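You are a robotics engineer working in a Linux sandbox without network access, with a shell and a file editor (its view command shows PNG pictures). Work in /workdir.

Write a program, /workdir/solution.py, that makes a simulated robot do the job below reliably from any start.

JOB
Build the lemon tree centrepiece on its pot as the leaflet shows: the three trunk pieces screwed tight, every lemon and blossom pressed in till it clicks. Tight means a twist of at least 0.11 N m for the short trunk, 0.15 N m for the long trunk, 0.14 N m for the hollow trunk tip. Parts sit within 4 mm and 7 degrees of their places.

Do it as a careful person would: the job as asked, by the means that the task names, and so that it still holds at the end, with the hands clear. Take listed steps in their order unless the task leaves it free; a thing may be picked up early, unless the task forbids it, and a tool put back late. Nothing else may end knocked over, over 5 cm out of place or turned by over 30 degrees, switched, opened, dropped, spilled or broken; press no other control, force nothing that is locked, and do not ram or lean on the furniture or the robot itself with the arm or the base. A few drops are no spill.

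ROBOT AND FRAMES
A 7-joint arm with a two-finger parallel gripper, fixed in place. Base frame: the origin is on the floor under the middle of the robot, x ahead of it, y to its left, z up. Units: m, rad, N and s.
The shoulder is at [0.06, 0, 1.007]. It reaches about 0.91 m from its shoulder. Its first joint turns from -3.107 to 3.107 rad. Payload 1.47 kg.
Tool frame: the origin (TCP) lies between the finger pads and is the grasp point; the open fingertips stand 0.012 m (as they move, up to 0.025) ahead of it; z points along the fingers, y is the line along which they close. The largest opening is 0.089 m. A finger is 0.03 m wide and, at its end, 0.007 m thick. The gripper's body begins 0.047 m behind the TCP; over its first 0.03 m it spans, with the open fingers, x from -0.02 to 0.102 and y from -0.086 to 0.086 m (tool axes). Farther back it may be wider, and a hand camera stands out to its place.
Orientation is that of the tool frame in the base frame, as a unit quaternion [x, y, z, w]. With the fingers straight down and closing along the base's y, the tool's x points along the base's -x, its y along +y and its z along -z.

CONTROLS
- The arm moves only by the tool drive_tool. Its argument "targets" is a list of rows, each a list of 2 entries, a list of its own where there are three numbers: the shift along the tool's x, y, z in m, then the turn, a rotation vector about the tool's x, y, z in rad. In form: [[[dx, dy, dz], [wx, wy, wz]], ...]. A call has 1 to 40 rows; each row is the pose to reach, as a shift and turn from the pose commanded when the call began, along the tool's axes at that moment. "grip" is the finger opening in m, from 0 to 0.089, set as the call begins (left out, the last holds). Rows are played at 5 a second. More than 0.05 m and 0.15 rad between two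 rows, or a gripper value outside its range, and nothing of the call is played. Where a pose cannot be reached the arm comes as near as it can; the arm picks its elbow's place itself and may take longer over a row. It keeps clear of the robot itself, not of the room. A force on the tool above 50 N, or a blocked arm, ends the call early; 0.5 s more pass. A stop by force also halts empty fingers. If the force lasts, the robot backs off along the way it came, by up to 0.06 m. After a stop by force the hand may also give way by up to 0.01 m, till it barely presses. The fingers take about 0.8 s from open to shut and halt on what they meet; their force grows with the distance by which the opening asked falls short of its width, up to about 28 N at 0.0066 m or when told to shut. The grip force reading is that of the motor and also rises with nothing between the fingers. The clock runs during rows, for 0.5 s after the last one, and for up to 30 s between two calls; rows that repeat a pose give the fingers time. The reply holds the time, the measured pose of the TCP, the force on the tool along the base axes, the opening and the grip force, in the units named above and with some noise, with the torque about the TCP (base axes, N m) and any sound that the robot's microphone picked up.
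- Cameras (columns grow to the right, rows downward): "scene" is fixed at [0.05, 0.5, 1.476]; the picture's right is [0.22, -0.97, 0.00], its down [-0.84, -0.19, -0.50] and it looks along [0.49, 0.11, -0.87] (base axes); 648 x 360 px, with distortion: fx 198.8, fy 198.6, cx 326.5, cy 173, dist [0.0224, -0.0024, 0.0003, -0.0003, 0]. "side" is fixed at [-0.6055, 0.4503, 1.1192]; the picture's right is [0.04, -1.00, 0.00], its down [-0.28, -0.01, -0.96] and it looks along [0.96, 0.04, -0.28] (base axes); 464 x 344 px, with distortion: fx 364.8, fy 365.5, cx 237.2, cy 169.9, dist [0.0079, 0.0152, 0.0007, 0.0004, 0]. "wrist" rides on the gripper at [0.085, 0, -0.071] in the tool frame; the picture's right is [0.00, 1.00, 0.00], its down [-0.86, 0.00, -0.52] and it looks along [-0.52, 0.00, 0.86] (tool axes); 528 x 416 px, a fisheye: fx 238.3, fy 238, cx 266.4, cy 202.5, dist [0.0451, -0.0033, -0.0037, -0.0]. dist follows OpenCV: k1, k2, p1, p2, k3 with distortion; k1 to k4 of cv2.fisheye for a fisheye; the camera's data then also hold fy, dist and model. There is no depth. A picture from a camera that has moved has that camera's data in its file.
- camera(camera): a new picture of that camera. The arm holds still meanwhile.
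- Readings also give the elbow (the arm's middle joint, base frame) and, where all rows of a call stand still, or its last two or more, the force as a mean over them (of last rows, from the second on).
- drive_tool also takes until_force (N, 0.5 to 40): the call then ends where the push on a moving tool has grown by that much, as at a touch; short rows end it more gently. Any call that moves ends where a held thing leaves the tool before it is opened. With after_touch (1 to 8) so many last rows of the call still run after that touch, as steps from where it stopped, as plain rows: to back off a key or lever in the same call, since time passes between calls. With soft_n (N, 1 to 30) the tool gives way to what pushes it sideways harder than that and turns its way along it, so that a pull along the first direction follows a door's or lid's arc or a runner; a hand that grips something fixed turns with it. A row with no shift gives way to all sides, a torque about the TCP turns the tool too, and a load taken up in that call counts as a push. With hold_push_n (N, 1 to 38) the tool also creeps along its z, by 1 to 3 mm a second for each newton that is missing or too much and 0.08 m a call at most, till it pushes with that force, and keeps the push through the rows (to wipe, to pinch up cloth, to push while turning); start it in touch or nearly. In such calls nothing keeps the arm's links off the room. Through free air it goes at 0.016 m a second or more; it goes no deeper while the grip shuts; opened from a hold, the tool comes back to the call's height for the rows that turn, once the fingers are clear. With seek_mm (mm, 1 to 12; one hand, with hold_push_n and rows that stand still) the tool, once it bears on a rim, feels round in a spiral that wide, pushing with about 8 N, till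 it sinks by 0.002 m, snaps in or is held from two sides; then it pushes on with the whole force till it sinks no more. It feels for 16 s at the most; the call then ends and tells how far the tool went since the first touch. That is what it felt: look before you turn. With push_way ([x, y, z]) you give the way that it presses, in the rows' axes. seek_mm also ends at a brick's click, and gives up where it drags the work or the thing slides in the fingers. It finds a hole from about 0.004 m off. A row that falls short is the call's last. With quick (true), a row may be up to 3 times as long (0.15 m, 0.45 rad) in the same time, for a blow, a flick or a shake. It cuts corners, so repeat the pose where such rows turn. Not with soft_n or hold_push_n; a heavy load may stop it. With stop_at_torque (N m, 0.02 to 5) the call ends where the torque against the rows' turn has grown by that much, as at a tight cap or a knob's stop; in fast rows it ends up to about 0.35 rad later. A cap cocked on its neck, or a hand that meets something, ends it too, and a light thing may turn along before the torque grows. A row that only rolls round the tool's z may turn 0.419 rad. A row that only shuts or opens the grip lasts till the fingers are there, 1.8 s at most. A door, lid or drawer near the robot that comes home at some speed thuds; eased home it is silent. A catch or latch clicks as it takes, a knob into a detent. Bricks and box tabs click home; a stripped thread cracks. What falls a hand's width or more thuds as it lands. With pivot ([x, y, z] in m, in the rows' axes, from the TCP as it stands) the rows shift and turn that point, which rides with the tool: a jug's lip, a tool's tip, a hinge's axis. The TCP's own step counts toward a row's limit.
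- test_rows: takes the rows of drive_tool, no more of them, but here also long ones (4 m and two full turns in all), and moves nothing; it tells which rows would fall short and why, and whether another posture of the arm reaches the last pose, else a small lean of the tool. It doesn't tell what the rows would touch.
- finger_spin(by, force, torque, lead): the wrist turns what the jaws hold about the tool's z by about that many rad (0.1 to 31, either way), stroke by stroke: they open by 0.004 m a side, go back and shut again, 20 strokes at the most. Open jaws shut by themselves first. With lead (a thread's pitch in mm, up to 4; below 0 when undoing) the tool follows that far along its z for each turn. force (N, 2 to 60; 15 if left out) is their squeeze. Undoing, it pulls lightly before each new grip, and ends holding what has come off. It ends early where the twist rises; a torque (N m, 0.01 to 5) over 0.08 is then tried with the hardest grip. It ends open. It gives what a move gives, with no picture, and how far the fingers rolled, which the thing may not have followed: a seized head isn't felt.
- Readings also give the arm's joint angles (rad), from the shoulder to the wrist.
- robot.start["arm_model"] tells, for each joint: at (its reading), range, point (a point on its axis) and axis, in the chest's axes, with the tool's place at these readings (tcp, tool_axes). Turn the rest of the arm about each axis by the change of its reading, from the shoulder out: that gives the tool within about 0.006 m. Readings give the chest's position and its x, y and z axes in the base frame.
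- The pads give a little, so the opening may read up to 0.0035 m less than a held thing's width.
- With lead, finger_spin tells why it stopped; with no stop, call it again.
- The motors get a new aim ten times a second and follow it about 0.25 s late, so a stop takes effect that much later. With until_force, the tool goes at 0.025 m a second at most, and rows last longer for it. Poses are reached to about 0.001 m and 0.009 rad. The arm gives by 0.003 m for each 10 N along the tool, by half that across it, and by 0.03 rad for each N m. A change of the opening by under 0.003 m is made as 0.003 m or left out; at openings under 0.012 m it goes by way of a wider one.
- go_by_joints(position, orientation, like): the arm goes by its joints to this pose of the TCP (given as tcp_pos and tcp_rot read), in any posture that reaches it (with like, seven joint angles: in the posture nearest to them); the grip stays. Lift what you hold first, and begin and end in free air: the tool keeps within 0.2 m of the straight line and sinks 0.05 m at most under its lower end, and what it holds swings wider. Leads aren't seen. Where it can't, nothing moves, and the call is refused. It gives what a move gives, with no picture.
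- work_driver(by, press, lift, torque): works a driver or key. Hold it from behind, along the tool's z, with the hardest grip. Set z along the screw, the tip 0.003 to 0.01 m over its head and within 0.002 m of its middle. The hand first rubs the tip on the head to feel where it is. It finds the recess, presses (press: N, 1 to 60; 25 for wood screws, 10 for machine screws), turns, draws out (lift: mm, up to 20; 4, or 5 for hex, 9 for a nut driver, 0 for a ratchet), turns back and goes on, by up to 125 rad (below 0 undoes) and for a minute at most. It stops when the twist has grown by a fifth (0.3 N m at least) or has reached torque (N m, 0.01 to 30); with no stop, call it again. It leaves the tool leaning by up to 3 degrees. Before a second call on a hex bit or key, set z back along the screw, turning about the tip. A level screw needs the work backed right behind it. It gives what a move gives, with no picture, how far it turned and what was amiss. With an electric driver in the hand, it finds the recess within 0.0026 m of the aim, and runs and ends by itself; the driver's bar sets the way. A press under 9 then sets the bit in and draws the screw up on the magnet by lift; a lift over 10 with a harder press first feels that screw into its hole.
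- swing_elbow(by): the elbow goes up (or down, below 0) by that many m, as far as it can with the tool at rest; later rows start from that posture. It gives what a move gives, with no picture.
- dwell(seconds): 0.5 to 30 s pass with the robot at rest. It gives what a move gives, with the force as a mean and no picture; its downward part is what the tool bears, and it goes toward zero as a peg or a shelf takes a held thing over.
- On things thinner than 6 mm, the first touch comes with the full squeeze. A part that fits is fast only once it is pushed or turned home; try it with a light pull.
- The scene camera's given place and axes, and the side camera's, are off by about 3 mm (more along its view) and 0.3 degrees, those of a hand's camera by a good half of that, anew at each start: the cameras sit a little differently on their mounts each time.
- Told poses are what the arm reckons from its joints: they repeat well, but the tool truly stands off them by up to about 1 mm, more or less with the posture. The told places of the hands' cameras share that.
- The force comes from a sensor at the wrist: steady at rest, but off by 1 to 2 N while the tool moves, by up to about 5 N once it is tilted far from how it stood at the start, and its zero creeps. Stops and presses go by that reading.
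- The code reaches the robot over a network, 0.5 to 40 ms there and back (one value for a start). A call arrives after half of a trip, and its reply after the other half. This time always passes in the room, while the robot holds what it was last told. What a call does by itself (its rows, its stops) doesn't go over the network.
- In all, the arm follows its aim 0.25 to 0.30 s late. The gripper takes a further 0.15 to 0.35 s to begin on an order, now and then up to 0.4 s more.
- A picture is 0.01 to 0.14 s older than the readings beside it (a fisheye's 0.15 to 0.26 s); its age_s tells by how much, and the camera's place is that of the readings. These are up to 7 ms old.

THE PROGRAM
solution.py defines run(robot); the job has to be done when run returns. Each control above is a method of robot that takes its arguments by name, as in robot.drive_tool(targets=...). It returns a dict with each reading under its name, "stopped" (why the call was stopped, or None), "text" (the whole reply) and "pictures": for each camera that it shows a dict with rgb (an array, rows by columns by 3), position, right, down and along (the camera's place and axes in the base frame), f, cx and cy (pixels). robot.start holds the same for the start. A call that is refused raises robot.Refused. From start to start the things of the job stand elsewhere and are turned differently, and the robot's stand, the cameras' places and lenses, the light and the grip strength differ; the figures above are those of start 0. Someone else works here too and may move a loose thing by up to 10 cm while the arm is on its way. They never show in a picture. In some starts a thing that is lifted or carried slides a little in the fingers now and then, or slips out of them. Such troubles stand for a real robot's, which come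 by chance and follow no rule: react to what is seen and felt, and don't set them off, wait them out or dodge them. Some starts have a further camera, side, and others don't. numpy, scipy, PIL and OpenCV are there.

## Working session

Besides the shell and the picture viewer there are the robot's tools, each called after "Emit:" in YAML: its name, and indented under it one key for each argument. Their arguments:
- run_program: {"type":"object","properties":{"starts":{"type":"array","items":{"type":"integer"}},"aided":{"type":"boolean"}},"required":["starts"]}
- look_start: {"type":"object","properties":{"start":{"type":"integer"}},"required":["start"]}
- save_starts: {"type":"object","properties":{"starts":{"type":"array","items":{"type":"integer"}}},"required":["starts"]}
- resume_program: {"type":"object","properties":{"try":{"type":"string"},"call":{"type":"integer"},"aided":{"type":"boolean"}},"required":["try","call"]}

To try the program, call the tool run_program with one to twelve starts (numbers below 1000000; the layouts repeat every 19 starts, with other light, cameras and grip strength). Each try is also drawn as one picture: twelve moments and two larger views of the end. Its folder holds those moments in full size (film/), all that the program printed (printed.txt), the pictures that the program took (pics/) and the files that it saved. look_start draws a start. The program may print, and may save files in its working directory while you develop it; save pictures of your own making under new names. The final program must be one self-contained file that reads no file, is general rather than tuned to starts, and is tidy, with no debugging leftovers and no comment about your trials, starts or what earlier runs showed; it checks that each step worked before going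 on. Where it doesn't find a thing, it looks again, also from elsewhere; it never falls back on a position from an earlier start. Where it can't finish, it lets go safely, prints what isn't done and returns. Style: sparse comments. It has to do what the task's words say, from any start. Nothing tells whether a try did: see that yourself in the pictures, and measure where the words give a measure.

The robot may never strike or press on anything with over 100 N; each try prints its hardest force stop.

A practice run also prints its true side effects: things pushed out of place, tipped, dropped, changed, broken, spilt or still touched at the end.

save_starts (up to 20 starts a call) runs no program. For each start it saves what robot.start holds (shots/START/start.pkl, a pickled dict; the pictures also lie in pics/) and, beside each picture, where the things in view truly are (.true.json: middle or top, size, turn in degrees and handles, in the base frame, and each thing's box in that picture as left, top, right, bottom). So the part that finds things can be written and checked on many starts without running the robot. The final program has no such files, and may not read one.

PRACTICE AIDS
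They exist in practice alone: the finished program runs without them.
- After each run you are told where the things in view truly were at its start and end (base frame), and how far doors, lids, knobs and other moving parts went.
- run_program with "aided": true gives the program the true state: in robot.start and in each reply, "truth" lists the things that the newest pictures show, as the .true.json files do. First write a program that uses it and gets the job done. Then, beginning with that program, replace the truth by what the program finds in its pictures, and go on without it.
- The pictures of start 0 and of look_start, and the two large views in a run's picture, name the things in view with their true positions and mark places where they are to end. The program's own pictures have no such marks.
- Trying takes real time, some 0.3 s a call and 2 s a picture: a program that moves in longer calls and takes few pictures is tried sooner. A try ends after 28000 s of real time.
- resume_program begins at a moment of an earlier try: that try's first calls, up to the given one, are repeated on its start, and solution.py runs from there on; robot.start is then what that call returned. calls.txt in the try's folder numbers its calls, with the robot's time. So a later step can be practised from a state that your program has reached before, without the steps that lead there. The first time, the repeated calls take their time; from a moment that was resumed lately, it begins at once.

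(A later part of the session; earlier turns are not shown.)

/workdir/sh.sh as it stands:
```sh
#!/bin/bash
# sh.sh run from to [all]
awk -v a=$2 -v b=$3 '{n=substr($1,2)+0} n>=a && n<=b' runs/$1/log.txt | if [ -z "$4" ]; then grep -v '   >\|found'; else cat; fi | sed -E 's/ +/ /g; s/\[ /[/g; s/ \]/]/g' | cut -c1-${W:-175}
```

Emit:
run_program:
  starts: [73,74,75,76,77,78,79,80,81,82]
  aided: true

```text
start 73: the program ran to its end; ended at 2929 s after 1940 calls; force stops 0; side effects: none; picture: runs/026_start73/film.png
truly, at the start (base frame, m): large leaf wreath middle [0.749, -0.122, 0.755], turned -5.0 degrees; small leaf wreath middle [0.658, 0.372, 0.755], turned 26.0 degrees; short trunk middle [0.662, 0.051, 0.779], turned -170.0 degrees; long trunk middle [0.565, -0.109, 0.793], turned -57.0 degrees; hollow trunk tip middle [0.579, 0.048, 0.763], turned 21.0 degrees; lemon pick middle [0.699, 0.547, 0.777], turned 126.0 degrees; lemon pick middle [0.405, 0.483, 0.777], turned -126.0 degrees; lemon pick middle [0.54, 0.674, 0.777], turned 71.0 degrees; lemon pick middle [0.485, 0.156, 0.777], turned 100.0 degrees; lemon pick middle [0.527, 0.482, 0.783], turned -90.0 degrees; lemon pick middle [0.448, 0.64, 0.777], turned 41.0 degrees; lemon pick middle [0.473, 0.03, 0.777], turned 58.0 degrees; blossom pick middle [0.484, -0.076, 0.765], turned -30.0 degrees; blossom pick middle [0.477, -0.32, 0.765], turned 167.0 degrees; blossom pick middle [0.511, -0.232, 0.765], turned -178.0 degrees; blossom pick middle [0.604, -0.016, 0.765], turned -93.0 degrees
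truly, at the end (base frame, m): large leaf wreath middle [0.614, 0.16, 0.857], turned -1.0 degrees; small leaf wreath middle [0.615, 0.16, 0.947], turned 29.0 degrees; long trunk middle [0.614, 0.16, 0.925], turned -49.0 degrees; hollow trunk tip middle [0.614, 0.16, 0.985], turned 163.0 degrees; lemon pick middle [0.636, 0.122, 0.971], turned -160.0 degrees; lemon pick middle [0.615, 0.224, 0.881], turned 113.0 degrees; lemon pick middle [0.571, 0.16, 0.971], turned 11.0 degrees; lemon pick middle [0.613, 0.097, 0.881], turned -127.0 degrees; lemon pick middle [0.677, 0.159, 0.881], turned -135.0 degrees; lemon pick middle [0.637, 0.198, 0.971], turned -170.0 degrees; lemon pick middle [0.551, 0.161, 0.881], turned -138.0 degrees; blossom pick middle [0.564, 0.111, 0.87], turned -166.0 degrees; blossom pick middle [0.663, 0.11, 0.87], turned 77.0 degrees; blossom pick middle [0.565, 0.21, 0.87], turned 77.0 degrees; blossom pick middle [0.664, 0.209, 0.87], turned 86.0 degrees; leafy lemon topper middle [0.633, -0.083, 0.763], turned -11.0 degrees
Setback: the leafy lemon is not where it was
Setback: there is no free way
Setback: there is no free way
Setback: no leafy lemon can be reached
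Setback: there is no free way
Setback: there is no free way
Setback: there is no free way
Setback: no leafy lemon can be reached
Setback: there is no free way
Stopped: there is no free way
Not done: leafy lemon

start 74: the program ran to its end; ended at 2150 s after 1423 calls; force stops 0; side effects: none; picture: runs/026_start74/film.png
truly, at the start (base frame, m): large leaf wreath middle [0.406, -0.63, 0.755], turned 115.0 degrees; small leaf wreath middle [0.587, -0.233, 0.755], turned -149.0 degrees; short trunk middle [0.512, -0.36, 0.779], turned -125.0 degrees; long trunk middle [0.146, -0.314, 0.793], turned -113.0 degrees; hollow trunk tip middle [0.177, -0.408, 0.763], turned 153.0 degrees; lemon pick middle [0.57, 0.159, 0.777], turned 79.0 degrees; lemon pick middle [0.483, -0.014, 0.783], turned -135.0 degrees; lemon pick middle [0.43, -0.066, 0.783], turned -135.0 degrees; lemon pick middle [0.294, -0.146, 0.777], turned 28.0 degrees; lemon pick middle [0.713, 0.064, 0.777], turned -68.0 degrees; lemon pick middle [0.277, -0.252, 0.777], turned 90.0 degrees; lemon pick middle [0.728, -0.044, 0.777], turned 171.0 degrees; blossom pick middle [0.099, -0.559, 0.765], turned -149.0 degrees; blossom pick middle [-0.046, -0.609, 0.765], turned 78.0 degrees; blossom pick middle [0.239, -0.439, 0.765], turned -148.0 degrees; blossom pick middle [0.203, -0.755, 0.765], turned 127.0 degrees
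truly, at the end (base frame, m): large leaf wreath middle [0.37, -0.356, 0.857], turned 125.0 degrees; small leaf wreath middle [0.37, -0.357, 0.947], turned -146.0 degrees; short trunk middle [0.37, -0.356, 0.849], turned -126.0 degrees; long trunk middle [0.37, -0.356, 0.925], turned -106.0 degrees; hollow trunk tip middle [0.37, -0.356, 0.985], turned 160.0 degrees; lemon pick middle [0.346, -0.32, 0.971], turned 5.0 degrees; lemon pick middle [0.405, -0.408, 0.881], turned 155.0 degrees; lemon pick middle [0.421, -0.321, 0.881], turned -116.0 degrees; lemon pick middle [0.334, -0.304, 0.881], turned 121.0 degrees; lemon pick middle [0.351, -0.397, 0.971], turned -138.0 degrees; lemon pick middle [0.318, -0.392, 0.881], turned 168.0 degrees; lemon pick middle [0.414, -0.353, 0.971], turned 131.0 degrees; blossom pick middle [0.357, -0.425, 0.87], turned -70.0 degrees; blossom pick middle [0.382, -0.287, 0.87], turned -118.0 degrees; blossom pick middle [0.301, -0.344, 0.87], turned -68.0 degrees; blossom pick middle [0.439, -0.369, 0.87], turned -32.0 degrees
Setback: the hand was stopped on its way
The lemon tree is built.

start 75: the program ran to its end; ended at 2487 s after 1634 calls; force stops 0; side effects: none; picture: runs/026_start75/film.png
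truly, at the start (base frame, m): large leaf wreath middle [0.683, -0.253, 0.755], turned -93.0 degrees; small leaf wreath middle [0.64, 0.164, 0.755], turned 3.0 degrees; short trunk middle [0.514, -0.135, 0.779], turned 114.0 degrees; long trunk middle [0.495, -0.299, 0.793], turned -96.0 degrees; hollow trunk tip middle [0.674, -0.03, 0.763], turned -130.0 degrees; lemon pick middle [0.582, 0.375, 0.777], turned -109.0 degrees; lemon pick middle [0.443, 0.006, 0.777], turned 89.0 degrees; lemon pick middle [0.447, -0.063, 0.777], turned 84.0 degrees; lemon pick middle [0.458, 0.508, 0.777], turned -168.0 degrees; lemon pick middle [0.345, 0.392, 0.777], turned 66.0 degrees; lemon pick middle [0.561, 0.293, 0.777], turned -146.0 degrees; lemon pick middle [0.434, 0.082, 0.777], turned 36.0 degrees; blossom pick middle [0.442, -0.137, 0.765], turned 100.0 degrees; blossom pick middle [0.471, -0.227, 0.765], turned -162.0 degrees; blossom pick middle [0.353, -0.206, 0.765], turned -120.0 degrees; blossom pick middle [0.454, -0.353, 0.765], turned 82.0 degrees
truly, at the end (base frame, m): large leaf wreath middle [0.564, 0.01, 0.857], turned -91.0 degrees; small leaf wreath middle [0.564, 0.01, 0.947], turned -91.0 degrees; short trunk middle [0.564, 0.01, 0.849], turned 128.0 degrees; long trunk middle [0.564, 0.01, 0.925], turned 2.0 degrees; hollow trunk tip middle [0.564, 0.01, 0.985], turned -126.0 degrees; lemon pick middle [0.518, 0.084, 0.762], turned -67.0 degrees; lemon pick middle [0.587, 0.048, 0.971], turned 12.0 degrees; lemon pick middle [0.562, -0.053, 0.881], turned 142.0 degrees; lemon pick middle [0.585, -0.028, 0.971], turned 100.0 degrees; lemon pick middle [0.565, 0.073, 0.881], turned 123.0 degrees; lemon pick middle [0.627, 0.008, 0.881],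 turned -103.0 degrees; lemon pick middle [0.501, 0.011, 0.881], turned 19.0 degrees; blossom pick middle [0.515, 0.06, 0.87], turned 174.0 degrees; blossom pick middle [0.612, -0.041, 0.87], turned 92.0 degrees; blossom pick middle [0.513, -0.039, 0.87], turned -137.0 degrees; blossom pick middle [0.614, 0.058, 0.87], turned 36.0 degrees
Setback: the hand was stopped on its way
Setback: no lemon can be reached
Setback: no lemon can be reached
Setback: no lemon can be reached
Setback: no lemon can be reached
Setback: no lemon can be reached
Setback: no lemon can be reached
Setback: no lemon can be reached
Setback: no lemon can be reached
Setback: no lemon can be reached
Stopped: no lemon can be reached
Not done: lemon, leafy lemon

start 76: the program ran to its end; ended at 1965 s after 1367 calls; force stops 0; side effects: none; picture: runs/026_start76/film.png
truly, at the start (base frame, m): large leaf wreath middle [0.725, 0.355, 0.755], turned -44.0 degrees; small leaf wreath middle [0.334, 0.649, 0.755], turned -46.0 degrees; short trunk middle [0.449, 0.184, 0.779], turned -113.0 degrees; long trunk middle [0.576, 0.196, 0.793], turned -13.0 degrees; hollow trunk tip middle [0.461, 0.321, 0.763], turned -104.0 degrees; lemon pick middle [-0.058, 0.662, 0.777], turned 11.0 degrees; lemon pick middle [0.283, 0.406, 0.777], turned 11.0 degrees; lemon pick middle [0.38, 0.249, 0.777], turned -167.0 degrees; lemon pick middle [0.105, 0.457, 0.777], turned -120.0 degrees; lemon pick middle [0.138, 0.607, 0.783], turned -45.0 degrees; lemon pick middle [0.227, 0.596, 0.777], turned 83.0 degrees; lemon pick middle [0.243, 0.503, 0.783], turned -45.0 degrees; blossom pick middle [0.567, 0.27, 0.765], turned -9.0 degrees; blossom pick middle [0.61, 0.018, 0.765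], turned -128.0 degrees; blossom pick middle [0.613, 0.53, 0.765], turned -9.0 degrees; blossom pick middle [0.5, 0.144, 0.765], turned -17.0 degrees
truly, at the end (base frame, m): large leaf wreath middle [0.427, 0.442, 0.857], turned -46.0 degrees; small leaf wreath middle [0.427, 0.441, 0.947], turned -46.0 degrees; short trunk middle [0.427, 0.441, 0.849], turned -68.0 degrees; long trunk middle [0.427, 0.441, 0.925], turned -50.0 degrees; hollow trunk tip middle [0.427, 0.441, 0.985], turned 23.0 degrees; lemon pick middle [0.416, 0.483, 0.971], turned -4.0 degrees; lemon pick middle [0.383, 0.487, 0.881], turned -65.0 degrees; lemon pick middle [0.382, 0.398, 0.881], turned 12.0 degrees; lemon pick middle [0.471, 0.397, 0.881], turned -2.0 degrees; lemon pick middle [0.396, 0.41, 0.971], turned -90.0 degrees; lemon pick middle [0.469, 0.429, 0.971], turned 38.0 degrees; lemon pick middle [0.472, 0.486, 0.881], turned -76.0 degrees; blossom pick middle [0.428, 0.512, 0.87], turned -39.0 degrees; blossom pick middle [0.426, 0.372, 0.87], turned -84.0 degrees; blossom pick middle [0.497, 0.442, 0.87], turned -175.0 degrees; blossom pick middle [0.357, 0.443, 0.87], turned -62.0 degrees
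Setback: the large wreath is not where it was
The lemon tree is built.

start 77: the program ran to its end; ended at 1842 s after 1244 calls; force stops 0; side effects: none; picture: runs/026_start77/film.png
truly, at the start (base frame, m): large leaf wreath middle [0.763, 0.161, 0.755], turned -130.0 degrees; small leaf wreath middle [0.348, 0.61, 0.755], turned -172.0 degrees; short trunk middle [0.611, 0.444, 0.779], turned -159.0 degrees; long trunk middle [0.508, 0.116, 0.793], turned -22.0 degrees; hollow trunk tip middle [0.289, 0.385, 0.763], turned -53.0 degrees; lemon pick middle [0.059, 0.497, 0.777], turned -143.0 degrees; lemon pick middle [0.378, 0.314, 0.777], turned 121.0 degrees; lemon pick middle [0.025, 0.679, 0.777], turned 50.0 degrees; lemon pick middle [0.454, 0.19, 0.777], turned -150.0 degrees; lemon pick middle [0.18, 0.575, 0.783], turned -45.0 degrees; lemon pick middle [0.217, 0.726, 0.777], turned -137.0 degrees; lemon pick middle [0.285, 0.47, 0.783], turned -45.0 degrees; blossom pick middle [0.474, 0.048, 0.765], turned 76.0 degrees; blossom pick middle [0.565, 0.155, 0.765], turned 87.0 degrees; blossom pick middle [0.583, 0.369, 0.765], turned -21.0 degrees; blossom pick middle [0.409, 0.135, 0.765], turned 54.0 degrees
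truly, at the end (base frame, m): large leaf wreath middle [0.463, 0.406, 0.857], turned -137.0 degrees; small leaf wreath middle [0.462, 0.406, 0.947], turned -167.0 degrees; short trunk middle [0.462, 0.406, 0.849], turned -159.0 degrees; long trunk middle [0.462, 0.406, 0.925], turned -33.0 degrees; hollow trunk tip middle [0.462, 0.406, 0.985], turned -165.0 degrees; lemon pick middle [0.42, 0.452, 0.881], turned 95.0 degrees; lemon pick middle [0.506, 0.36, 0.881], turned -151.0 degrees; lemon pick middle [0.505, 0.393, 0.971], turned -57.0 degrees; lemon pick middle [0.417, 0.363, 0.881], turned 13.0 degrees; lemon pick middle [0.43, 0.376, 0.971], turned 13.0 degrees; lemon pick middle [0.452, 0.449, 0.971], turned 26.0 degrees; lemon pick middle [0.509, 0.449, 0.881], turned -62.0 degrees; blossom pick middle [0.393, 0.408, 0.87], turned 164.0 degrees; blossom pick middle [0.533, 0.404, 0.87], turned 71.0 degrees; blossom pick middle [0.465, 0.476, 0.87], turned -7.0 degrees; blossom pick middle [0.461, 0.336, 0.87], turned 37.0 degrees
The lemon tree is built.

start 78: the program ran to its end; ended at 2017 s after 1347 calls; force stops 0; side effects: none; picture: runs/026_start78/film.png
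truly, at the start (base frame, m): large leaf wreath middle [0.646, -0.343, 0.755], turned 114.0 degrees; small leaf wreath middle [0.57, 0.226, 0.755], turned 80.0 degrees; short trunk middle [0.425, -0.102, 0.779], turned -2.0 degrees; long trunk middle [0.372, -0.214, 0.793], turned -76.0 degrees; hollow trunk tip middle [0.675, -0.181, 0.763], turned 100.0 degrees; lemon pick middle [0.299, 0.284, 0.777], turned 143.0 degrees; lemon pick middle [0.313, 0.099, 0.777], turned 161.0 degrees; lemon pick middle [0.394, 0.086, 0.777], turned 68.0 degrees; lemon pick middle [0.295, -0.12, 0.777], turned -56.0 degrees; lemon pick middle [0.454, 0.51, 0.777], turned 35.0 degrees; lemon pick middle [0.639, 0.063, 0.777], turned -55.0 degrees; lemon pick middle [0.37, -0.004, 0.777], turned 38.0 degrees; blossom pick middle [0.604, -0.137, 0.765], turned -2.0 degrees; blossom pick middle [0.321, -0.372, 0.765], turned -23.0 degrees; blossom pick middle [0.538, -0.18, 0.765], turned -52.0 degrees; blossom pick middle [0.487, -0.346, 0.765], turned -75.0 degrees
truly, at the end (base frame, m): large leaf wreath middle [0.514, 0.011, 0.857], turned 175.0 degrees; small leaf wreath middle [0.514, 0.011, 0.947], turned 25.0 degrees; short trunk middle [0.514, 0.01, 0.849], turned -3.0 degrees; long trunk middle [0.514, 0.01, 0.925], turned -67.0 degrees; hollow trunk tip middle [0.514, 0.01, 0.985], turned 93.0 degrees; lemon pick middle [0.47, 0.015, 0.971], turned 93.0 degrees; lemon pick middle [0.508, -0.051, 0.881], turned 66.0 degrees; lemon pick middle [0.577, 0.005, 0.881], turned -56.0 degrees; lemon pick middle [0.451, 0.017, 0.881], turned 34.0 degrees; lemon pick middle [0.533, -0.029, 0.971], turned -60.0 degrees; lemon pick middle [0.539, 0.047, 0.971], turned -75.0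 degrees; lemon pick middle [0.519, 0.074, 0.881], turned -133.0 degrees; blossom pick middle [0.567, 0.056, 0.87], turned 128.0 degrees; blossom pick middle [0.46, -0.034, 0.87], turned 31.0 degrees; blossom pick middle [0.469, 0.065, 0.87], turned 167.0 degrees; blossom pick middle [0.559, -0.043, 0.87], turned 9.0 degrees
Setback: the lemon is not where it was
The lemon tree is built.

start 79: the program ran to its end; ended at 1856 s after 1213 calls; force stops 0; side effects: none; picture: runs/026_start79/film.png
truly, at the start (base frame, m): large leaf wreath middle [0.756, 0.304, 0.755], turned -119.0 degrees; small leaf wreath middle [0.273, 0.624, 0.755], turned -124.0 degrees; short trunk middle [0.516, 0.534, 0.779], turned 10.0 degrees; long trunk middle [0.456, 0.215, 0.793], turned -69.0 degrees; hollow trunk tip middle [0.428, 0.018, 0.763], turned -13.0 degrees; lemon pick middle [-0.101, 0.598, 0.777], turned 68.0 degrees; lemon pick middle [0.013, 0.553, 0.783], turned -45.0 degrees; lemon pick middle [0.066, 0.501, 0.783], turned -45.0 degrees; lemon pick middle [0.15, 0.351, 0.777], turned 147.0 degrees; lemon pick middle [0.011, 0.781, 0.777], turned -65.0 degrees; lemon pick middle [0.287, 0.339, 0.777], turned 132.0 degrees; lemon pick middle [0.234, 0.487, 0.777], turned -62.0 degrees; blossom pick middle [0.359, 0.291, 0.765], turned 22.0 degrees; blossom pick middle [0.296, 0.242, 0.765], turned -78.0 degrees; blossom pick middle [0.504, 0.392, 0.765], turned 6.0 degrees; blossom pick middle [0.543, 0.212, 0.765], turned 173.0 degrees
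truly, at the end (base frame, m): large leaf wreath middle [0.356, 0.442, 0.857], turned -47.0 degrees; small leaf wreath middle [0.355, 0.442, 0.947], turned -167.0 degrees; short trunk middle [0.356, 0.442, 0.849], turned 24.0 degrees; long trunk middle [0.356, 0.442, 0.925], turned -62.0 degrees; hollow trunk tip middle [0.356, 0.442, 0.985], turned -3.0 degrees; lemon pick middle [0.397, 0.429, 0.971], turned -115.0 degrees; lemon pick middle [0.323, 0.412, 0.971], turned 73.0 degrees; lemon pick middle [0.313, 0.488, 0.881], turned -32.0 degrees; lemon pick middle [0.31, 0.399, 0.881], turned -96.0 degrees; lemon pick middle [0.345, 0.485, 0.971], turned 129.0 degrees; lemon pick middle [0.399, 0.396, 0.881], turned -141.0 degrees; lemon pick middle [0.402, 0.485, 0.881], turned -170.0 degrees; blossom pick middle [0.286, 0.444, 0.87], turned 156.0 degrees; blossom pick middle [0.354, 0.372, 0.87], turned -95.0 degrees; blossom pick middle [0.359, 0.512, 0.87], turned -26.0 degrees; blossom pick middle [0.426, 0.44, 0.87], turned -129.0 degrees
The lemon tree is built.

start 80: the program ran to its end; ended at 1979 s after 1356 calls; force stops 0; side effects: none; picture: runs/026_start80/film.png
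truly, at the start (base frame, m): large leaf wreath middle [0.679, -0.227, 0.755], turned 73.0 degrees; small leaf wreath middle [0.697, 0.303, 0.755], turned -163.0 degrees; short trunk middle [0.462, -0.058, 0.779], turned -40.0 degrees; long trunk middle [0.552, -0.07, 0.793], turned -117.0 degrees; hollow trunk tip middle [0.497, 0.16, 0.763], turned 47.0 degrees; lemon pick middle [0.451, 0.506, 0.783], turned -90.0 degrees; lemon pick middle [0.471, 0.612, 0.777], turned 67.0 degrees; lemon pick middle [0.722, 0.431, 0.777], turned -170.0 degrees; lemon pick middle [0.372, 0.43, 0.777], turned 65.0 degrees; lemon pick middle [0.527, 0.432, 0.783], turned -90.0 degrees; lemon pick middle [0.611, 0.503, 0.777], turned 152.0 degrees; lemon pick middle [0.745, 0.183, 0.777], turned -17.0 degrees; blossom pick middle [0.435, 0.033, 0.765], turned -72.0 degrees; blossom pick middle [0.421, -0.129, 0.765], turned 28.0 degrees; blossom pick middle [0.584, -0.002, 0.765], turned -17.0 degrees; blossom pick middle [0.659, -0.074, 0.765], turned 91.0 degrees
truly, at the end (base frame, m): large leaf wreath middle [0.614, 0.11, 0.857], turned 80.0 degrees; small leaf wreath middle [0.614, 0.111, 0.947], turned 140.0 degrees; short trunk middle [0.614, 0.11, 0.849], turned 34.0 degrees; long trunk middle [0.614, 0.11, 0.925], turned -110.0 degrees; hollow trunk tip middle [0.614, 0.11, 0.985], turned -112.0 degrees; lemon pick middle [0.624, 0.172, 0.881], turned -85.0 degrees; lemon pick middle [0.571, 0.118, 0.971], turned -61.0 degrees; lemon pick middle [0.629, 0.069, 0.971], turned -150.0 degrees; lemon pick middle [0.551, 0.121, 0.881], turned -159.0 degrees; lemon pick middle [0.603, 0.048, 0.881], turned 125.0 degrees; lemon pick middle [0.642, 0.145, 0.971], turned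 -68.0 degrees; lemon pick middle [0.676, 0.099, 0.881], turned -72.0 degrees; blossom pick middle [0.557, 0.07, 0.87], turned 113.0 degrees; blossom pick middle [0.573, 0.167, 0.87], turned 123.0 degrees; blossom pick middle [0.654, 0.053, 0.87], turned -56.0 degrees; blossom pick middle [0.671, 0.151, 0.87], turned 37.0 degrees
The lemon tree is built.

start 81: the program ran to its end; ended at 2004 s after 1369 calls; force stops 0; side effects: none; picture: runs/026_start81/film.png
truly, at the start (base frame, m): large leaf wreath middle [0.694, -0.235, 0.755], turned -50.0 degrees; small leaf wreath middle [0.664, 0.273, 0.755], turned 173.0 degrees; short trunk middle [0.634, 0.01, 0.779], turned 167.0 degrees; long trunk middle [0.407, -0.058, 0.793], turned -100.0 degrees; hollow trunk tip middle [0.781, 0.036, 0.763], turned 85.0 degrees; lemon pick middle [0.405, 0.177, 0.777], turned 133.0 degrees; lemon pick middle [0.397, 0.343, 0.777], turned 121.0 degrees; lemon pick middle [0.481, 0.177, 0.777], turned 81.0 degrees; lemon pick middle [0.473, 0.287, 0.783], turned -88.0 degrees; lemon pick middle [0.413, 0.524, 0.777], turned -102.0 degrees; lemon pick middle [0.475, 0.041, 0.777], turned 1.0 degrees; lemon pick middle [0.761, 0.154, 0.777], turned -58.0 degrees; blossom pick middle [0.534, -0.113, 0.765], turned -161.0 degrees; blossom pick middle [0.413, -0.323, 0.765], turned 98.0 degrees; blossom pick middle [0.731, 0.043, 0.765], turned -117.0 degrees; blossom pick middle [0.516, -0.04, 0.765], turned 133.0 degrees
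truly, at the end (base frame, m): large leaf wreath middle [0.615, 0.11, 0.857], turned -2.0 degrees; small leaf wreath middle [0.614, 0.11, 0.947], turned 149.0 degrees; long trunk middle [0.614, 0.11, 0.925], turned -92.0 degrees; hollow trunk tip middle [0.614, 0.11, 0.985], turned 81.0 degrees; lemon pick middle [0.551, 0.112, 0.881], turned 176.0 degrees; lemon pick middle [0.677, 0.109, 0.881], turned 104.0 degrees; lemon pick middle [0.617, 0.173, 0.881], turned 5.0 degrees; lemon pick middle [0.57, 0.111, 0.971], turned -104.0 degrees; lemon pick middle [0.636, 0.148, 0.971], turned 136.0 degrees; lemon pick middle [0.613, 0.047, 0.881], turned 43.0 degrees; lemon pick middle [0.635, 0.072, 0.971], turned 121.0 degrees; blossom pick middle [0.665, 0.158, 0.87], turned -163.0 degrees; blossom pick middle [0.663, 0.059, 0.87], turned 50.0 degrees; blossom pick middle [0.564, 0.062, 0.87], turned 46.0 degrees; blossom pick middle [0.566, 0.161, 0.87], turned -124.0 degrees; leafy lemon topper middle [0.615, 0.108, 1.039], turned 16.0 degrees
The lemon tree is built.

start 82: the program ran to its end; ended at 1909 s after 1285 calls; force stops 0; side effects: none; picture: runs/026_start82/film.png
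truly, at the start (base frame, m): large leaf wreath middle [0.626, -0.331, 0.755], turned -34.0 degrees; small leaf wreath middle [0.612, 0.293, 0.755], turned 123.0 degrees; short trunk middle [0.388, 0.008, 0.779], turned 104.0 degrees; long trunk middle [0.408, -0.105, 0.793], turned -102.0 degrees; hollow trunk tip middle [0.692, 0.028, 0.763], turned -104.0 degrees; lemon pick middle [0.644, 0.464, 0.777], turned -99.0 degrees; lemon pick middle [0.392, 0.372, 0.783], turned -91.0 degrees; lemon pick middle [0.391, 0.298, 0.783], turned -91.0 degrees; lemon pick middle [0.393, 0.08, 0.777], turned 159.0 degrees; lemon pick middle [0.342, 0.508, 0.777], turned -77.0 degrees; lemon pick middle [0.563, 0.544, 0.777], turned -41.0 degrees; lemon pick middle [0.687, 0.135, 0.777], turned 106.0 degrees; blossom pick middle [0.499, -0.156, 0.765], turned 72.0 degrees; blossom pick middle [0.591, -0.107, 0.765], turned 6.0 degrees; blossom pick middle [0.456, -0.059, 0.765], turned 87.0 degrees; blossom pick middle [0.39, -0.159, 0.765], turned 68.0 degrees
truly, at the end (base frame, m): large leaf wreath middle [0.565, 0.061, 0.857], turned -3.0 degrees; small leaf wreath middle [0.565, 0.06, 0.947], turned 146.0 degrees; short trunk middle [0.564, 0.06, 0.849], turned -137.0 degrees; long trunk middle [0.564, 0.06, 0.925], turned 177.0 degrees; hollow trunk tip middle [0.564, 0.06, 0.985], turned -93.0 degrees; lemon pick middle [0.589, 0.097, 0.971], turned 107.0 degrees; lemon pick middle [0.568, 0.123, 0.881], turned -170.0 degrees; lemon pick middle [0.561, -0.002, 0.881], turned 161.0 degrees; lemon pick middle [0.502, 0.064, 0.881], turned -174.0 degrees; lemon pick middle [0.627, 0.057, 0.881], turned 129.0 degrees; lemon pick middle [0.584, 0.021, 0.971], turned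 1.0 degrees; lemon pick middle [0.52, 0.063, 0.971], turned -168.0 degrees; blossom pick middle [0.611, 0.008, 0.87], turned 128.0 degrees; blossom pick middle [0.617, 0.107, 0.87], turned -12.0 degrees; blossom pick middle [0.518, 0.113, 0.87], turned -156.0 degrees; blossom pick middle [0.512, 0.014, 0.87], turned 63.0 degrees
The lemon tree is built.
```

```bash
cd /workdir; grep -n 'PRINT\|detours (.\+)' runs/026_start7[3-68]/log.txt | cut -c1-150; python3 st.py 026 2>&1 | tail -25 | cut -c1-220
```

```text
runs/026_start73/log.txt:1437:#1299 PRINT Setback: the leafy lemon is not where it was
runs/026_start73/log.txt:1479:#1363 detours ('lay',)
runs/026_start73/log.txt:1566:#1464 PRINT Setback: there is no free way
runs/026_start73/log.txt:1614:#1533 PRINT Setback: there is no free way
runs/026_start73/log.txt:1654:#1596 PRINT Setback: no leafy lemon can be reached
runs/026_start73/log.txt:1702:#1665 PRINT Setback: there is no free way
runs/026_start73/log.txt:1750:#1734 PRINT Setback: there is no free way
runs/026_start73/log.txt:1798:#1803 PRINT Setback: there is no free way
runs/026_start73/log.txt:1838:#1866 PRINT Setback: no leafy lemon can be reached
runs/026_start73/log.txt:1886:#1935 PRINT Setback: there is no free way
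runs/026_start73/log.txt:1909:#1935 PRINT Stopped: there is no free way
runs/026_start73/log.txt:1915:#1940 PRINT Not done: leafy lemon
runs/026_start74/log.txt:670:#619 PRINT Setback: the hand was stopped on its way
runs/026_start74/log.txt:1568:#1423 PRINT The lemon tree is built.
runs/026_start75/log.txt:1317:#1187 PRINT Setback: the hand was stopped on its way
runs/026_start75/log.txt:1350:#1238 PRINT Setback: no lemon can be reached
runs/026_start75/log.txt:1382:#1287 PRINT Setback: no lemon can be reached
runs/026_start75/log.txt:1414:#1336 PRINT Setback: no lemon can be reached
runs/026_start75/log.txt:1446:#1385 PRINT Setback: no lemon can be reached
runs/026_start75/log.txt:1478:#1434 PRINT Setback: no lemon can be reached
runs/026_start75/log.txt:1510:#1483 PRINT Setback: no lemon can be reached
runs/026_start75/log.txt:1542:#1532 PRINT Setback: no lemon can be reached
runs/026_start75/log.txt:1574:#1581 PRINT Setback: no lemon can be reached
runs/026_start75/log.txt:1606:#1630 PRINT Setback: no lemon can be reached
runs/026_start75/log.txt:1626:#1630 PRINT Stopped: no lemon can be reached
runs/026_start75/log.txt:1631:#1634 PRINT Not done: lemon, leafy lemon
runs/026_start76/log.txt:146:#162 PRINT Setback: the large wreath is not where it was
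runs/026_start76/log.txt:1513:#1367 PRINT The lemon tree is built.
runs/026_start78/log.txt:593:#560 PRINT Setback: the lemon is not where it was
runs/026_start78/log.txt:1478:#1347 PRINT The lemon tree is built.
start73 | #76 short trunk  p1 [-0.3 0. 5.7] tw3:0.34 | #156 large wreath  p1 [0.2 0.1 0.2] | #230 long trunk  p2 [0.4 -0.6 4.9] tw15:0.29 | #320 lemon  p1 [0.1 0. -0.3] F19 c1 | #383 lemon t0.15 p2 [0. 0.2 0.4] F21 c1 | 
start74 | #75 short trunk  p1 [-0.2 0.3 5.2] tw4:0.34 | #145 large wreath t-0.15 p1 [-0.1 -0.2 -0.2] | #203 long trunk  p1 [0.3 -0.3 5.1] tw14:0.27 | #287 lemon  p1 [0.8 -0.1 0.1] F19 c1 | #352 lemon t0.15 p1 [0.6 -0.2 0
start75 | #119 short trunk  slid p1 [0. -0.2 5.7] tw5:0.32 | #192 large wreath  p1 [0.1 0. -0.8] | #249 long trunk  p1 [0.5 0.2 5.] tw15:0.26 | #337 lemon t0.15 p1 [0.8 0.2 0.4] F18 c1 | #393 lemon t0.15 p1 [0.5 0.1 0.6]
start76 | #76 short trunk  p1 [-0.1 0.1 5.9] tw4:0.32 | #151 large wreath t-0.30 #162!large wreath is not where it was | #213 large wreath t-0.30 p1 [0.3 0.8 0.9] | #270 long trunk  p3 [-0.3 -1.1 4.8] tw8:0.27 | #357 lem
start77 | #76 short trunk  p2 [0.1 -0.4 6.] tw3:0.27 | #152 large wreath t-0.15 p1 [0.3 0.1 0.8] | #211 long trunk  p1 [-0.6 -0.3 5.1] tw11:0.27 | #289 lemon  p1 [0.1 0.5 0.] F20 c1 | #350 lemon t0.15 slid p3 [0.2 -1. -1
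start78 | #75 short trunk  p1 [0. 0.4 5.5] tw8:0.37 | #151 large wreath  p1 [0.1 -0.1 0.4] | #247 long trunk  p1 [0.1 -0.7 4.5] tw17:0.27 | #336 lemon t0.15 p1 [0. 0.2 0.2] F20 c1 | #399 lemon t0.15 p3 [0.1 -0.3 -0.2] F1
start79 | #75 short trunk  p1 [-0.4 -0.6 5.6] tw9:0.29 | #154 large wreath t-0.30 p1 [0.3 0.8 0.9] | #217 long trunk  p2 [-1.1 -0.1 5.] tw10:0.26 | #296 lemon t0.15 slid p2 [-0.6 -0.7 -1.5] F21 c1 | #364 lemon t0.15 p1 [
start80 | #158 short trunk  p1 [-0.1 0.1 5.9] tw2:0.26 | #228 large wreath  slid p1 [0.3 -0.2 0.6] | #289 long trunk  p1 [0.6 0.6 5.2] tw12:0.26 | #368 lemon t0.15 p1 [0.3 0.3 -0.3] F20 c1 | #426 lemon t0.15 p1 [0.6 0.2 
start81 | #118 short trunk  p1 [-0.4 -0.1 5.9] tw7:0.42 | #199 large wreath  p1 [0.4 0.2 0.5] | #258 long trunk  p1 [-0. -0.3 4.7] tw15:0.26 | #344 lemon  p1 [0.2 -0.3 0.4] F18 c1 | #406 lemon t0.15 p5 [0.5 1. 0.8] F18 c
start82 | #75 short trunk  p1 [-0.1 0.2 5.8] tw3:0.28 | #146 large wreath  p1 [-0.2 0.1 0.8] | #201 long trunk  p1 [-0.2 -0.8 5.4] tw8:0.26 | #282 lemon  p2 [0.4 -0.4 -0.1] F19 c1 | #350 lemon t0.15 p1 [0.2 0.3 -0.1] F18
```

View /workdir/runs/026_start75/film.png

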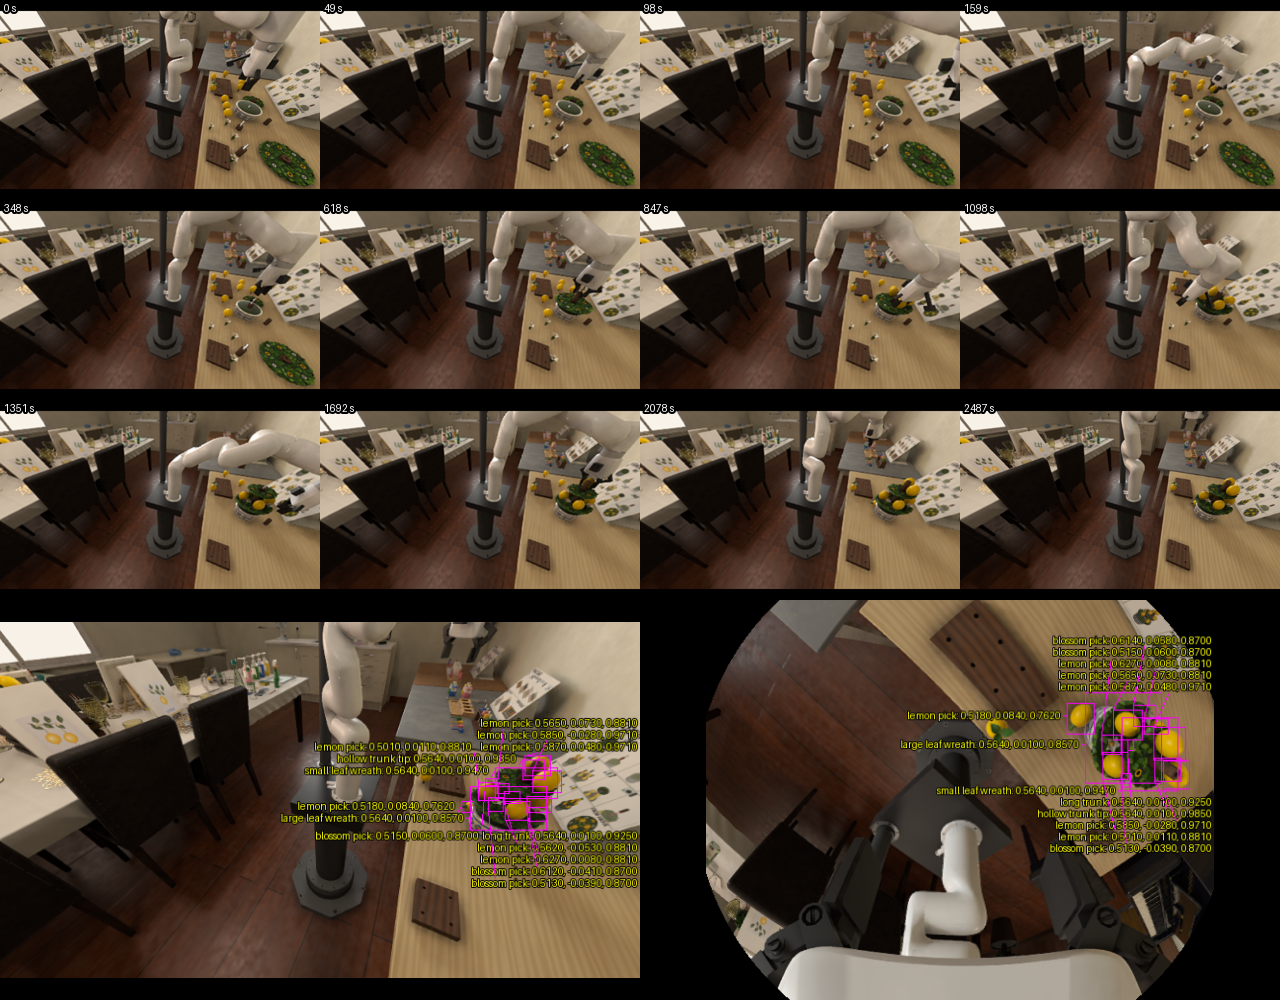

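```bash
cd /workdir && W=190 ./sh.sh 026_start75 1160 1240 all | awk '!/  > (drive|go_by)/ || 1' | awk '{n=substr($1,2)+0} n<=1190 || !/ > /' ; echo; W=190 ./sh.sh 026_start74 605 622 all
```

```text
#1160 > drive t1761 [584.5 -28.3 980.5] M [-3.2 -0.7 20.2] Tz 0.03 w 0.0462 ['heard: snap']
#1160 pressed [1. -0.9 -1.4] [-3.93 -0.26 20.29] 1
#1161 > drive t1763 [584.1 -28.3 980.6] M [3.7 -0.7 5.6] Tz 0.0 w 0.0462 
#1162 > drive t1764 [584. -28.2 980.6] M [5. -0.6 2.5] Tz 0.0 w 0.0462 
#1163 > drive t1765 [584.1 -28.1 980.6] M [3.6 -1. 1.4] Tz 0.02 w 0.0462 
#1164 > drive t1766 [584.4 -28.1 980.6] M [1.7 -0.3 0.1] Tz 0.0 w 0.0462 
#1165 > drive 0.053 t1768 [584. -28.3 980.3] M [1. -0.3 0.] Tz 0.02 w 0.0529 
#1166 > drive t1770 [583.8 -28.2 1041.2] F [1. -0.4 0.5] Tz 0.01 w 0.0529 
#1166 plan lemon [0.5804 0.3747 0.7372] score 1.21 tilt -0.00 entry 0.013
#1166 detours ()
#1167 > drive 0.063 t1771 [583.7 -28.2 1040.7] M [0.7 -0.3 0.1] Tz 0.0 w 0.0629 
#1168 > drive t1774 [526.1 342.7 897.] F [1.2 -0.5 0.4] Tz 0.0 w 0.0629 
#1169 > go_by t1775 [525.5 343.2 895.7] F [0.7 -0.1 0.] Tz 0.0 w 0.0629 
#1170 > drive t1776 [524.5 343.1 886.] F [0.6 -0.4 -0.1] Tz 0.0 w 0.0629 
#1172 measure lemon [-0.2 -0.3 0.3] [0. 0. 0.] 0.94 [0.5802 0.3744 0.7375] | true-me [1.8 0.6 2.5] tilt 0/0.0
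#1172 measure lemon [-0.2 -0.3 0.3] [0. 0. 0.] 0.94 [0.5802 0.3744 0.7375] | true-me [1.8 0.6 2.5] tilt 0/0.0
#1173 > drive t1779 [580.4 373.9 857.2] F [0.6 -0.4 0.1] Tz 0.0 w 0.0629 
#1174 > go_by t1781 [580.2 374. 856.1] F [0.8 -0.1 0.1] Tz 0.01 w 0.0629 
#1175 > drive t1782 [579.9 375. 851.9] F [0.7 -0.7 -0.3] Tz -0.01 w 0.0629 
#1177 measure lemon [0. 0.1 -0.2] [0. 0. 0.] 0.89 [0.5802 0.3745 0.7373] | true-me [1.8 0.5 2.7] tilt 0/0.0
#1177 measure lemon [-0.2 -0.3 0.1] [0. 0. 0.] 0.96 [0.5802 0.3744 0.7372] | true-me [1.8 0.6 2.8] tilt 0/0.0
#1178 > drive 6 t1786 [579.9 374.3 786.4] M [0.6 -0.3 -0.1] Tz 0.0 w 0.0629 
#1180 measure lemon [0.4 0. 0.3] [0. 0. 0.] 0.67 [0.5807 0.3744 0.7376] | true-me [1.3 0.6 2.4] tilt 0/0.0
#1180 measure lemon [-0.1 -0.4 0.2] [0. 0. 0.] 0.80 [0.5803 0.3743 0.7374] | true-me [1.7 0.7 2.6] tilt 0/0.0
#1181 > drive 6 t1789 [580.2 373.4 786.6] M [0.6 -0.4 0.1] Tz 0.0 w 0.0629 
#1182 > drive 6 t1790 [580. 374.4 786.4] M [0.6 -0.3 0.1] Tz 0.0 w 0.0629 
#1183 > drive 0.0 t1792 [580.6 374.7 786.5] M [0.7 -0.2 0.1] Tz 0.0 w 0.0474 
#1184 > drive t1793 [580.3 374.6 821.] F [0.4 -0.3 -0.2] Tz -0.01 w 0.0474 
#1186 foot 6.1803923
#1186 held True [-0.1 -0.6 -0.1] [7.3 0.7 -0.9] 0.57 | true-me [0.7 0.3 1.9] tilt 1/0.6
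#1186 held False [-1.8 -1.5 1.2] [31.5 -17.6 -0.] 0.53 | true-me [1.5 0.8 3.3] tilt 1/2.3
#1187 > drive t1797 [585.2 187.2 875.] F [0.8 -0.4 -0.4] Tz 0.01 w 0.0015 stopped in row 10: the held thing left the tool; the commanded pose is ['stopped in row 10: the held thing left the 
#1187 PRINT Setback: the hand was stopped on its way
#1189 > drive t1800 [585.3 187.7 915.3] F [1.1 -0.1 -0.1] Tz -0.01 w 0.0 
#1190 > drive t1801 [585.3 187.6 920.4] F [0.8 -0.4 -0.3] Tz 0.0 w 0.0 
#1226 tree [-4. -4. 3.] 0.3043631
#1226 round 9 2 2 [('lemon', array([482. , 72. , 757.2]), np.float32(0.64))]
#1226 found lemon [0.482 0.072 0.7572] 0.64 [0.9397 0.3342 0.0723]
#1226 found leafy lemon [0.3491 0.1979 0.7385] 0.61 
#1238 measure small wreath [0.9 -0.4 0.1] [-0. -0. 7.8] 0.56 [0.5631 0.0106 0.9298] | true-me [0.9 -0.6 2.2] tilt 0/0.1
#1238 measure trunk tip [-1.6 -0. 0.1] [-0. -0. -0.] 0.58 [0.5636 0.0101 0.9598] | true-me [0.4 -0.1 2.2] tilt 0/0.0
#1238 PRINT Setback: no lemon can be reached

#605 > drive t988 [-47.4 -612.7 841.2] F [0.7 -0.9 0.2] Tz 0.06 w 0.0473 
#606 > go_by t990 [-48.3 -612.3 840.5] F [0.7 -1.2 0.4] Tz 0.07 w 0.0473 
#607 > drive t991 [-48.3 -612.4 833.9] F [0.7 -0.9 0.2] Tz 0.07 w 0.0473 
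#609 measure blossom [0.5 -0.5 -0.5] [0. 0. 0.] 0.38 [-0.0468 -0.6087 0.7393] | true-me [0.8 -0.3 0.2] tilt 0/0.0
#609 measure blossom [-0.8 1.4 -0.7] [0. 0. 0.] 0.51 [-0.0469 -0.6083 0.7392] | true-me [0.9 -0.7 0.3] tilt 0/0.0
#610 > drive 6 t995 [-48.2 -612.3 799.2] M [0.9 -0.6 0.3] Tz 0.08 w 0.0473 
#612 measure blossom [0.8 2. -0.] [0. 0. 0.] 0.35 [-0.0461 -0.6063 0.7391] | true-me [0.1 -2.7 0.4] tilt 0/0.0
#612 measure blossom [-0.7 1.2 0.1] [0. 0. 0.] 0.40 [-0.0469 -0.6085 0.74] | true-me [0.9 -0.5 -0.5] tilt 0/0.0
#613 > drive 6 t997 [-48.2 -612.3 799.3] M [1. -0.6 0.4] Tz 0.08 w 0.0473 
#614 > drive 6 t998 [-48.1 -612.5 800.1] M [0.9 -0.6 0.3] Tz 0.07 w 0.0473 
#615 > drive 0.0 t1000 [-47.3 -612.8 800.1] M [0.8 -0.7 0.4] Tz 0.07 w 0.0305 
#616 > drive t1001 [-48.2 -612.8 835.3] F [0.9 -0.7 0.1] Tz 0.07 w 0.0305 
#618 foot 7.6784315
#618 held True [-0. 0.3 -0.] [-5.6 -0.4 1.6] 0.31 | true-me [0.1 -1.2 0.4] tilt 0/0.3
#618 held False [0.2 0.3 -0.6] [-4. 2. 0.5] 0.29 | true-me [0.2 -0.9 -0.1] tilt 0/0.2
#619 > drive t1007 [306.2 -491.9 902.2] F [0.9 -0.1 0.8] Tz 0.04 w 0.0 stopped in row 18: the held thing left the tool; the commanded pose is ['stopped in row 18: the held thing left the too
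#619 PRINT Setback: the hand was stopped on its way
#621 > drive t1010 [305.7 -491.7 941.8] F [0.6 -0.2 0.7] Tz 0.02 w 0.0 
#622 > drive t1016 [411.7 142.9 1049.3] F [1. 0.6 0.2] Tz 0.02 w 0.0 
```

```bash
cd /workdir && W=190 ./sh.sh 026_start73 1290 1600 all | awk '{n=substr($1,2)+0} !/ > / || (n>1375 && n<1412)'
```

```text
#1294 measure leafy lemon [1.5 1.9 -1.3] [0. 0. 0.] 0.77 [0.6152 0.6374 0.7395] 
#1294 measure leafy lemon [1.5 1.9 -1.3] [0. 0. 0.] 0.77 [0.6152 0.6374 0.7395] 
#1299 measure leafy lemon [0. -1.2 -0.1] [0. 0. 0.] 0.00 [0.6153 0.6362 0.7393] 
#1299 PRINT Setback: the leafy lemon is not where it was
#1337 tree [-4. 0. 1.2] 0.33495423
#1337 round 9 1 1 [('leafy lemon', array([595.2, 537. , 760.1]), np.float32(0.66))]
#1350 round 12 1 1 [('leafy lemon', array([594.2, 536.4, 761.1]), np.float32(0.79))]
#1350 found leafy lemon [0.5942 0.5364 0.7611] 0.79 [0.5351 0.8433 0.0495]
#1363 measure small wreath [0.4 0.7 0.2] [0. -0. -0.6] 0.53 [0.615 0.1598 0.932] | true-me [0.1 0.2 -0.] tilt 0/0.1
#1363 measure trunk tip [-0.4 -0.5 0.1] [0.1 0. 0.] 0.60 [0.6143 0.1599 0.9617] | true-me [-0.3 0.1 0.3] tilt 0/0.0
#1363 plan leafy lemon [0.6678 -0.1081 0.7611] score 0.27 tilt 0.75 entry 0.013
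#1363 detours ('lay',)
#1369 measure leafy lemon [0.5 1. -0.2] [1.8 0.9 -4.2] 0.83 [0.5946 0.5374 0.7608] 
#1369 measure leafy lemon [0.5 1. -0.2] [1.8 0.9 -4.2] 0.83 [0.5946 0.5374 0.7608] 
#1374 measure leafy lemon [0.1 0.4 -0.3] [5.1 -2.6 -0.5] 0.80 [0.5947 0.5378 0.7606] 
#1374 measure leafy lemon [0.4 1.2 -1.2] [12.2 -1.8 -5.5] 0.84 [0.5946 0.5376 0.7599] 
#1376 > drive 6 t2020 [613.8 570.6 821.9] M [0. 0.4 0.8] Tz -0.03 w 0.0735 
#1377 > drive 6 t2023 [613.5 570. 772.3] M [0. 0.3 0.8] Tz -0.04 w 0.0735 
#1378 > drive 6 t2024 [613.5 570.1 772.5] M [0. 0.3 0.9] Tz -0.05 w 0.0735 
#1379 > drive 6 t2025 [613.5 570.3 771.3] M [0.1 0.3 0.9] Tz -0.04 w 0.0735 
#1381 measure leafy lemon [0.1 0.1 0.5] [-15.2 15.5 3.1] 0.77 [0.5947 0.5377 0.7604] 
#1381 measure leafy lemon [0.5 1.2 -1.1] [0.2 10.5 -3.] 0.81 [0.5946 0.5376 0.7599] 
#1382 > drive 6 t2028 [614.1 571. 771.3] M [0.2 0.4 0.8] Tz -0.03 w 0.0735 
#1383 > drive 6 t2029 [613.4 570.5 771.5] M [0.1 0.4 0.8] Tz -0.05 w 0.0735 
#1384 > drive 6 t2030 [613.3 570.5 770.4] M [0.1 0.4 0.9] Tz -0.04 w 0.0735 
#1385 > drive 6 t2031 [613.3 570.5 770.5] M [0.1 0.4 0.9] Tz -0.06 w 0.0735 
#1386 > drive 0.0 t2033 [613.7 570.8 770.9] M [0.1 0.2 0.8] Tz -0.04 w 0.0479 
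#1387 > drive t2034 [613.3 570.1 805.8] F [0.2 0.9 0.4] Tz -0.07 w 0.0479 
#1389 foot 18.799997
#1389 held True [-0.3 -0.1 -0.2] [1. -0.5 -4.5] 0.56 
#1389 held False [-1.3 -0.1 0.4] [-0.1 -1.6 -0.7] 0.60 
#1390 > drive t2044 [506.6 -71. 997.4] F [-0.2 0.5 0.4] Tz -0.02 w 0.0479 
#1391 > go_by t2045 [504.4 -71.1 1000.3] F [-0.2 0.3 0.7] Tz -0.02 w 0.0479 
#1392 > drive t2048 [642.5 -92.3 811.6] F [0. 0. 0.6] Tz -0.01 w 0.0479 
#1393 > go_by t2049 [642.8 -92.3 812.1] F [0. 0.5 0.3] Tz 0.03 w 0.0479 
#1395 foot 13.837136
#1395 held True [-0.1 -0.2 0.2] [2.6 1.5 9.7] 0.52 
#1395 held False [-0.7 -0.2 0.7] [-3.7 5.7 4.1] 0.48 
#1396 > drive t2052 [637.2 -85.3 787.7] F [0.1 0.3 0.5] Tz 0.01 w 0.0479 
#1397 > go_by t2052 [636.9 -85.4 787.3] F [0. 0.1 0.6] Tz -0.01 w 0.0479 
#1399 foot 11.754826
#1399 held True [0. 0. 0.1] [3.6 0.3 0.6] 0.47 
#1399 held False [0. 0. 0.2] [2.1 1.4 -0.3] 0.46 
#1400 > drive 6 t2055 [637.7 -85.7 776.6] M [0.2 0.3 0.5] Tz -0.01 w 0.0479 
#1401 > drive t2056 [637.7 -85.7 775.8] M [0.1 0.3 0.5] Tz 0.02 w 0.0479 
#1402 > drive t2057 [637.4 -85.7 774.] M [-0.1 0.2 0.5] Tz 0.0 w 0.0479 
#1403 > drive t2059 [637.7 -85.9 772.5] M [-0. 0.3 0.6] Tz 0.0 w 0.0479 
#1404 > drive t2060 [637.8 -85.5 771.1] M [0.1 0.3 0.5] Tz 0.01 w 0.0479 
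#1405 > drive t2061 [638.3 -85.6 770.7] M [-0.8 0.3 3.8] Tz 0.0 w 0.0479 
#1406 > drive t2062 [637.7 -86.5 770.9] M [0.1 0.2 1.3] Tz 0.0 w 0.0479 
#1407 > drive 0.053899999999999997 t2063 [637.7 -86.4 770.9] M [0.1 0.1 0.8] Tz 0.0 w 0.0536 
#1408 > drive 0.0741697800193921 t2064 [637.7 -86.4 771.] M [0.1 0.2 0.7] Tz -0.01 w 0.0745 
#1409 > drive t2066 [637.8 -86.1 831.] F [0. 0.3 0.3] Tz 0.0 w 0.0745 
#1410 > drive t2067 [637.4 -86.4 853.9] F [-0.2 0.4 0.2] Tz 0.0 w 0.0745 
#1411 > drive t2071 [182.3 358.8 1048.8] F [0.2 0.1 1.1] Tz -0.01 w 0.0745 
#1446 tree [-8. 0. 1.2] 0.3174714
#1446 round 9 1 1 [('leafy lemon', array([666. , -109.4, 760.3]), np.float32(0.72))]
#1459 round 12 1 1 [('leafy lemon', array([667.1, -108. , 759.4]), np.float32(0.75))]
#1459 found leafy lemon [0.6671 -0.108 0.7594] 0.75 [-0.7663 0.6381 0.0747]
#1459 plan leafy lemon [0.6671 -0.108 0.7594] score 0.24 tilt 0.75 entry 0.013
#1459 detours ()
#1464 measure leafy lemon [2.3 -1.3 0.4] [4.4 -1.1 11.4] 0.83 [0.6694 -0.1093 0.7599] 
#1464 measure leafy lemon [2.3 -1.3 0.4] [4.4 -1.1 11.4] 0.83 [0.6694 -0.1093 0.7599] 
#1464 PRINT Setback: there is no free way
#1501 tree [-4. 0. 1.2] 0.29098248
#1501 round 9 1 1 [('leafy lemon', array([666. , -109.2, 760.2]), np.float32(0.69))]
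#1514 round 12 1 1 [('leafy lemon', array([667.3, -107.9, 759.4]), np.float32(0.74))]
#1514 found leafy lemon [0.6673 -0.1079 0.7594] 0.74 [-0.7719 0.6312 0.076]
#1527 measure small wreath [0.7 0.4 -0.1] [0. 0. -0.7] 0.49 [0.6152 0.1597 0.9319] | true-me [-0.1 0.3 0.1] tilt 0/0.1
#1527 measure trunk tip [-0.5 -0.4 0.2] [0.1 0. 0.] 0.60 [0.6144 0.1598 0.9619] | true-me [-0.5 0.2 0.1] tilt 0/0.0
#1527 plan leafy lemon [0.6673 -0.1079 0.7594] score -0.10 tilt -0.90 entry 0.013
#1527 detours ()
#1533 measure leafy lemon [2.5 -1.4 1.] [-8.5 -11. 6.8] 0.83 [0.6699 -0.1093 0.7605] 
#1533 measure leafy lemon [2.5 -1.4 1.] [-8.5 -11. 6.8] 0.83 [0.6699 -0.1093 0.7605] 
#1533 PRINT Setback: there is no free way
#1570 tree [-4. 0. 1.2] 0.3378108
#1570 round 9 1 1 [('leafy lemon', array([665.1, -111. , 760.]), np.float32(0.74))]
#1583 round 12 1 1 [('leafy lemon', array([667.3, -108. , 759.1]), np.float32(0.75))]
#1583 found leafy lemon [0.6673 -0.108 0.7591] 0.75 [-0.7692 0.634 0.0796]
#1596 measure small wreath [0.5 0.8 0.1] [0. 0. -1.7] 0.53 [0.6151 0.1601 0.932] | true-me [-0.1 -0.1 0.] tilt 0/0.1
#1596 measure trunk tip [-0.5 -0.7 -0.1] [0.2 0.1 0.] 0.60 [0.6144 0.1599 0.9618] | true-me [-0.5 0.1 0.2] tilt 0/0.0
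#1596 PRINT Setback: no leafy lemon can be reached
```

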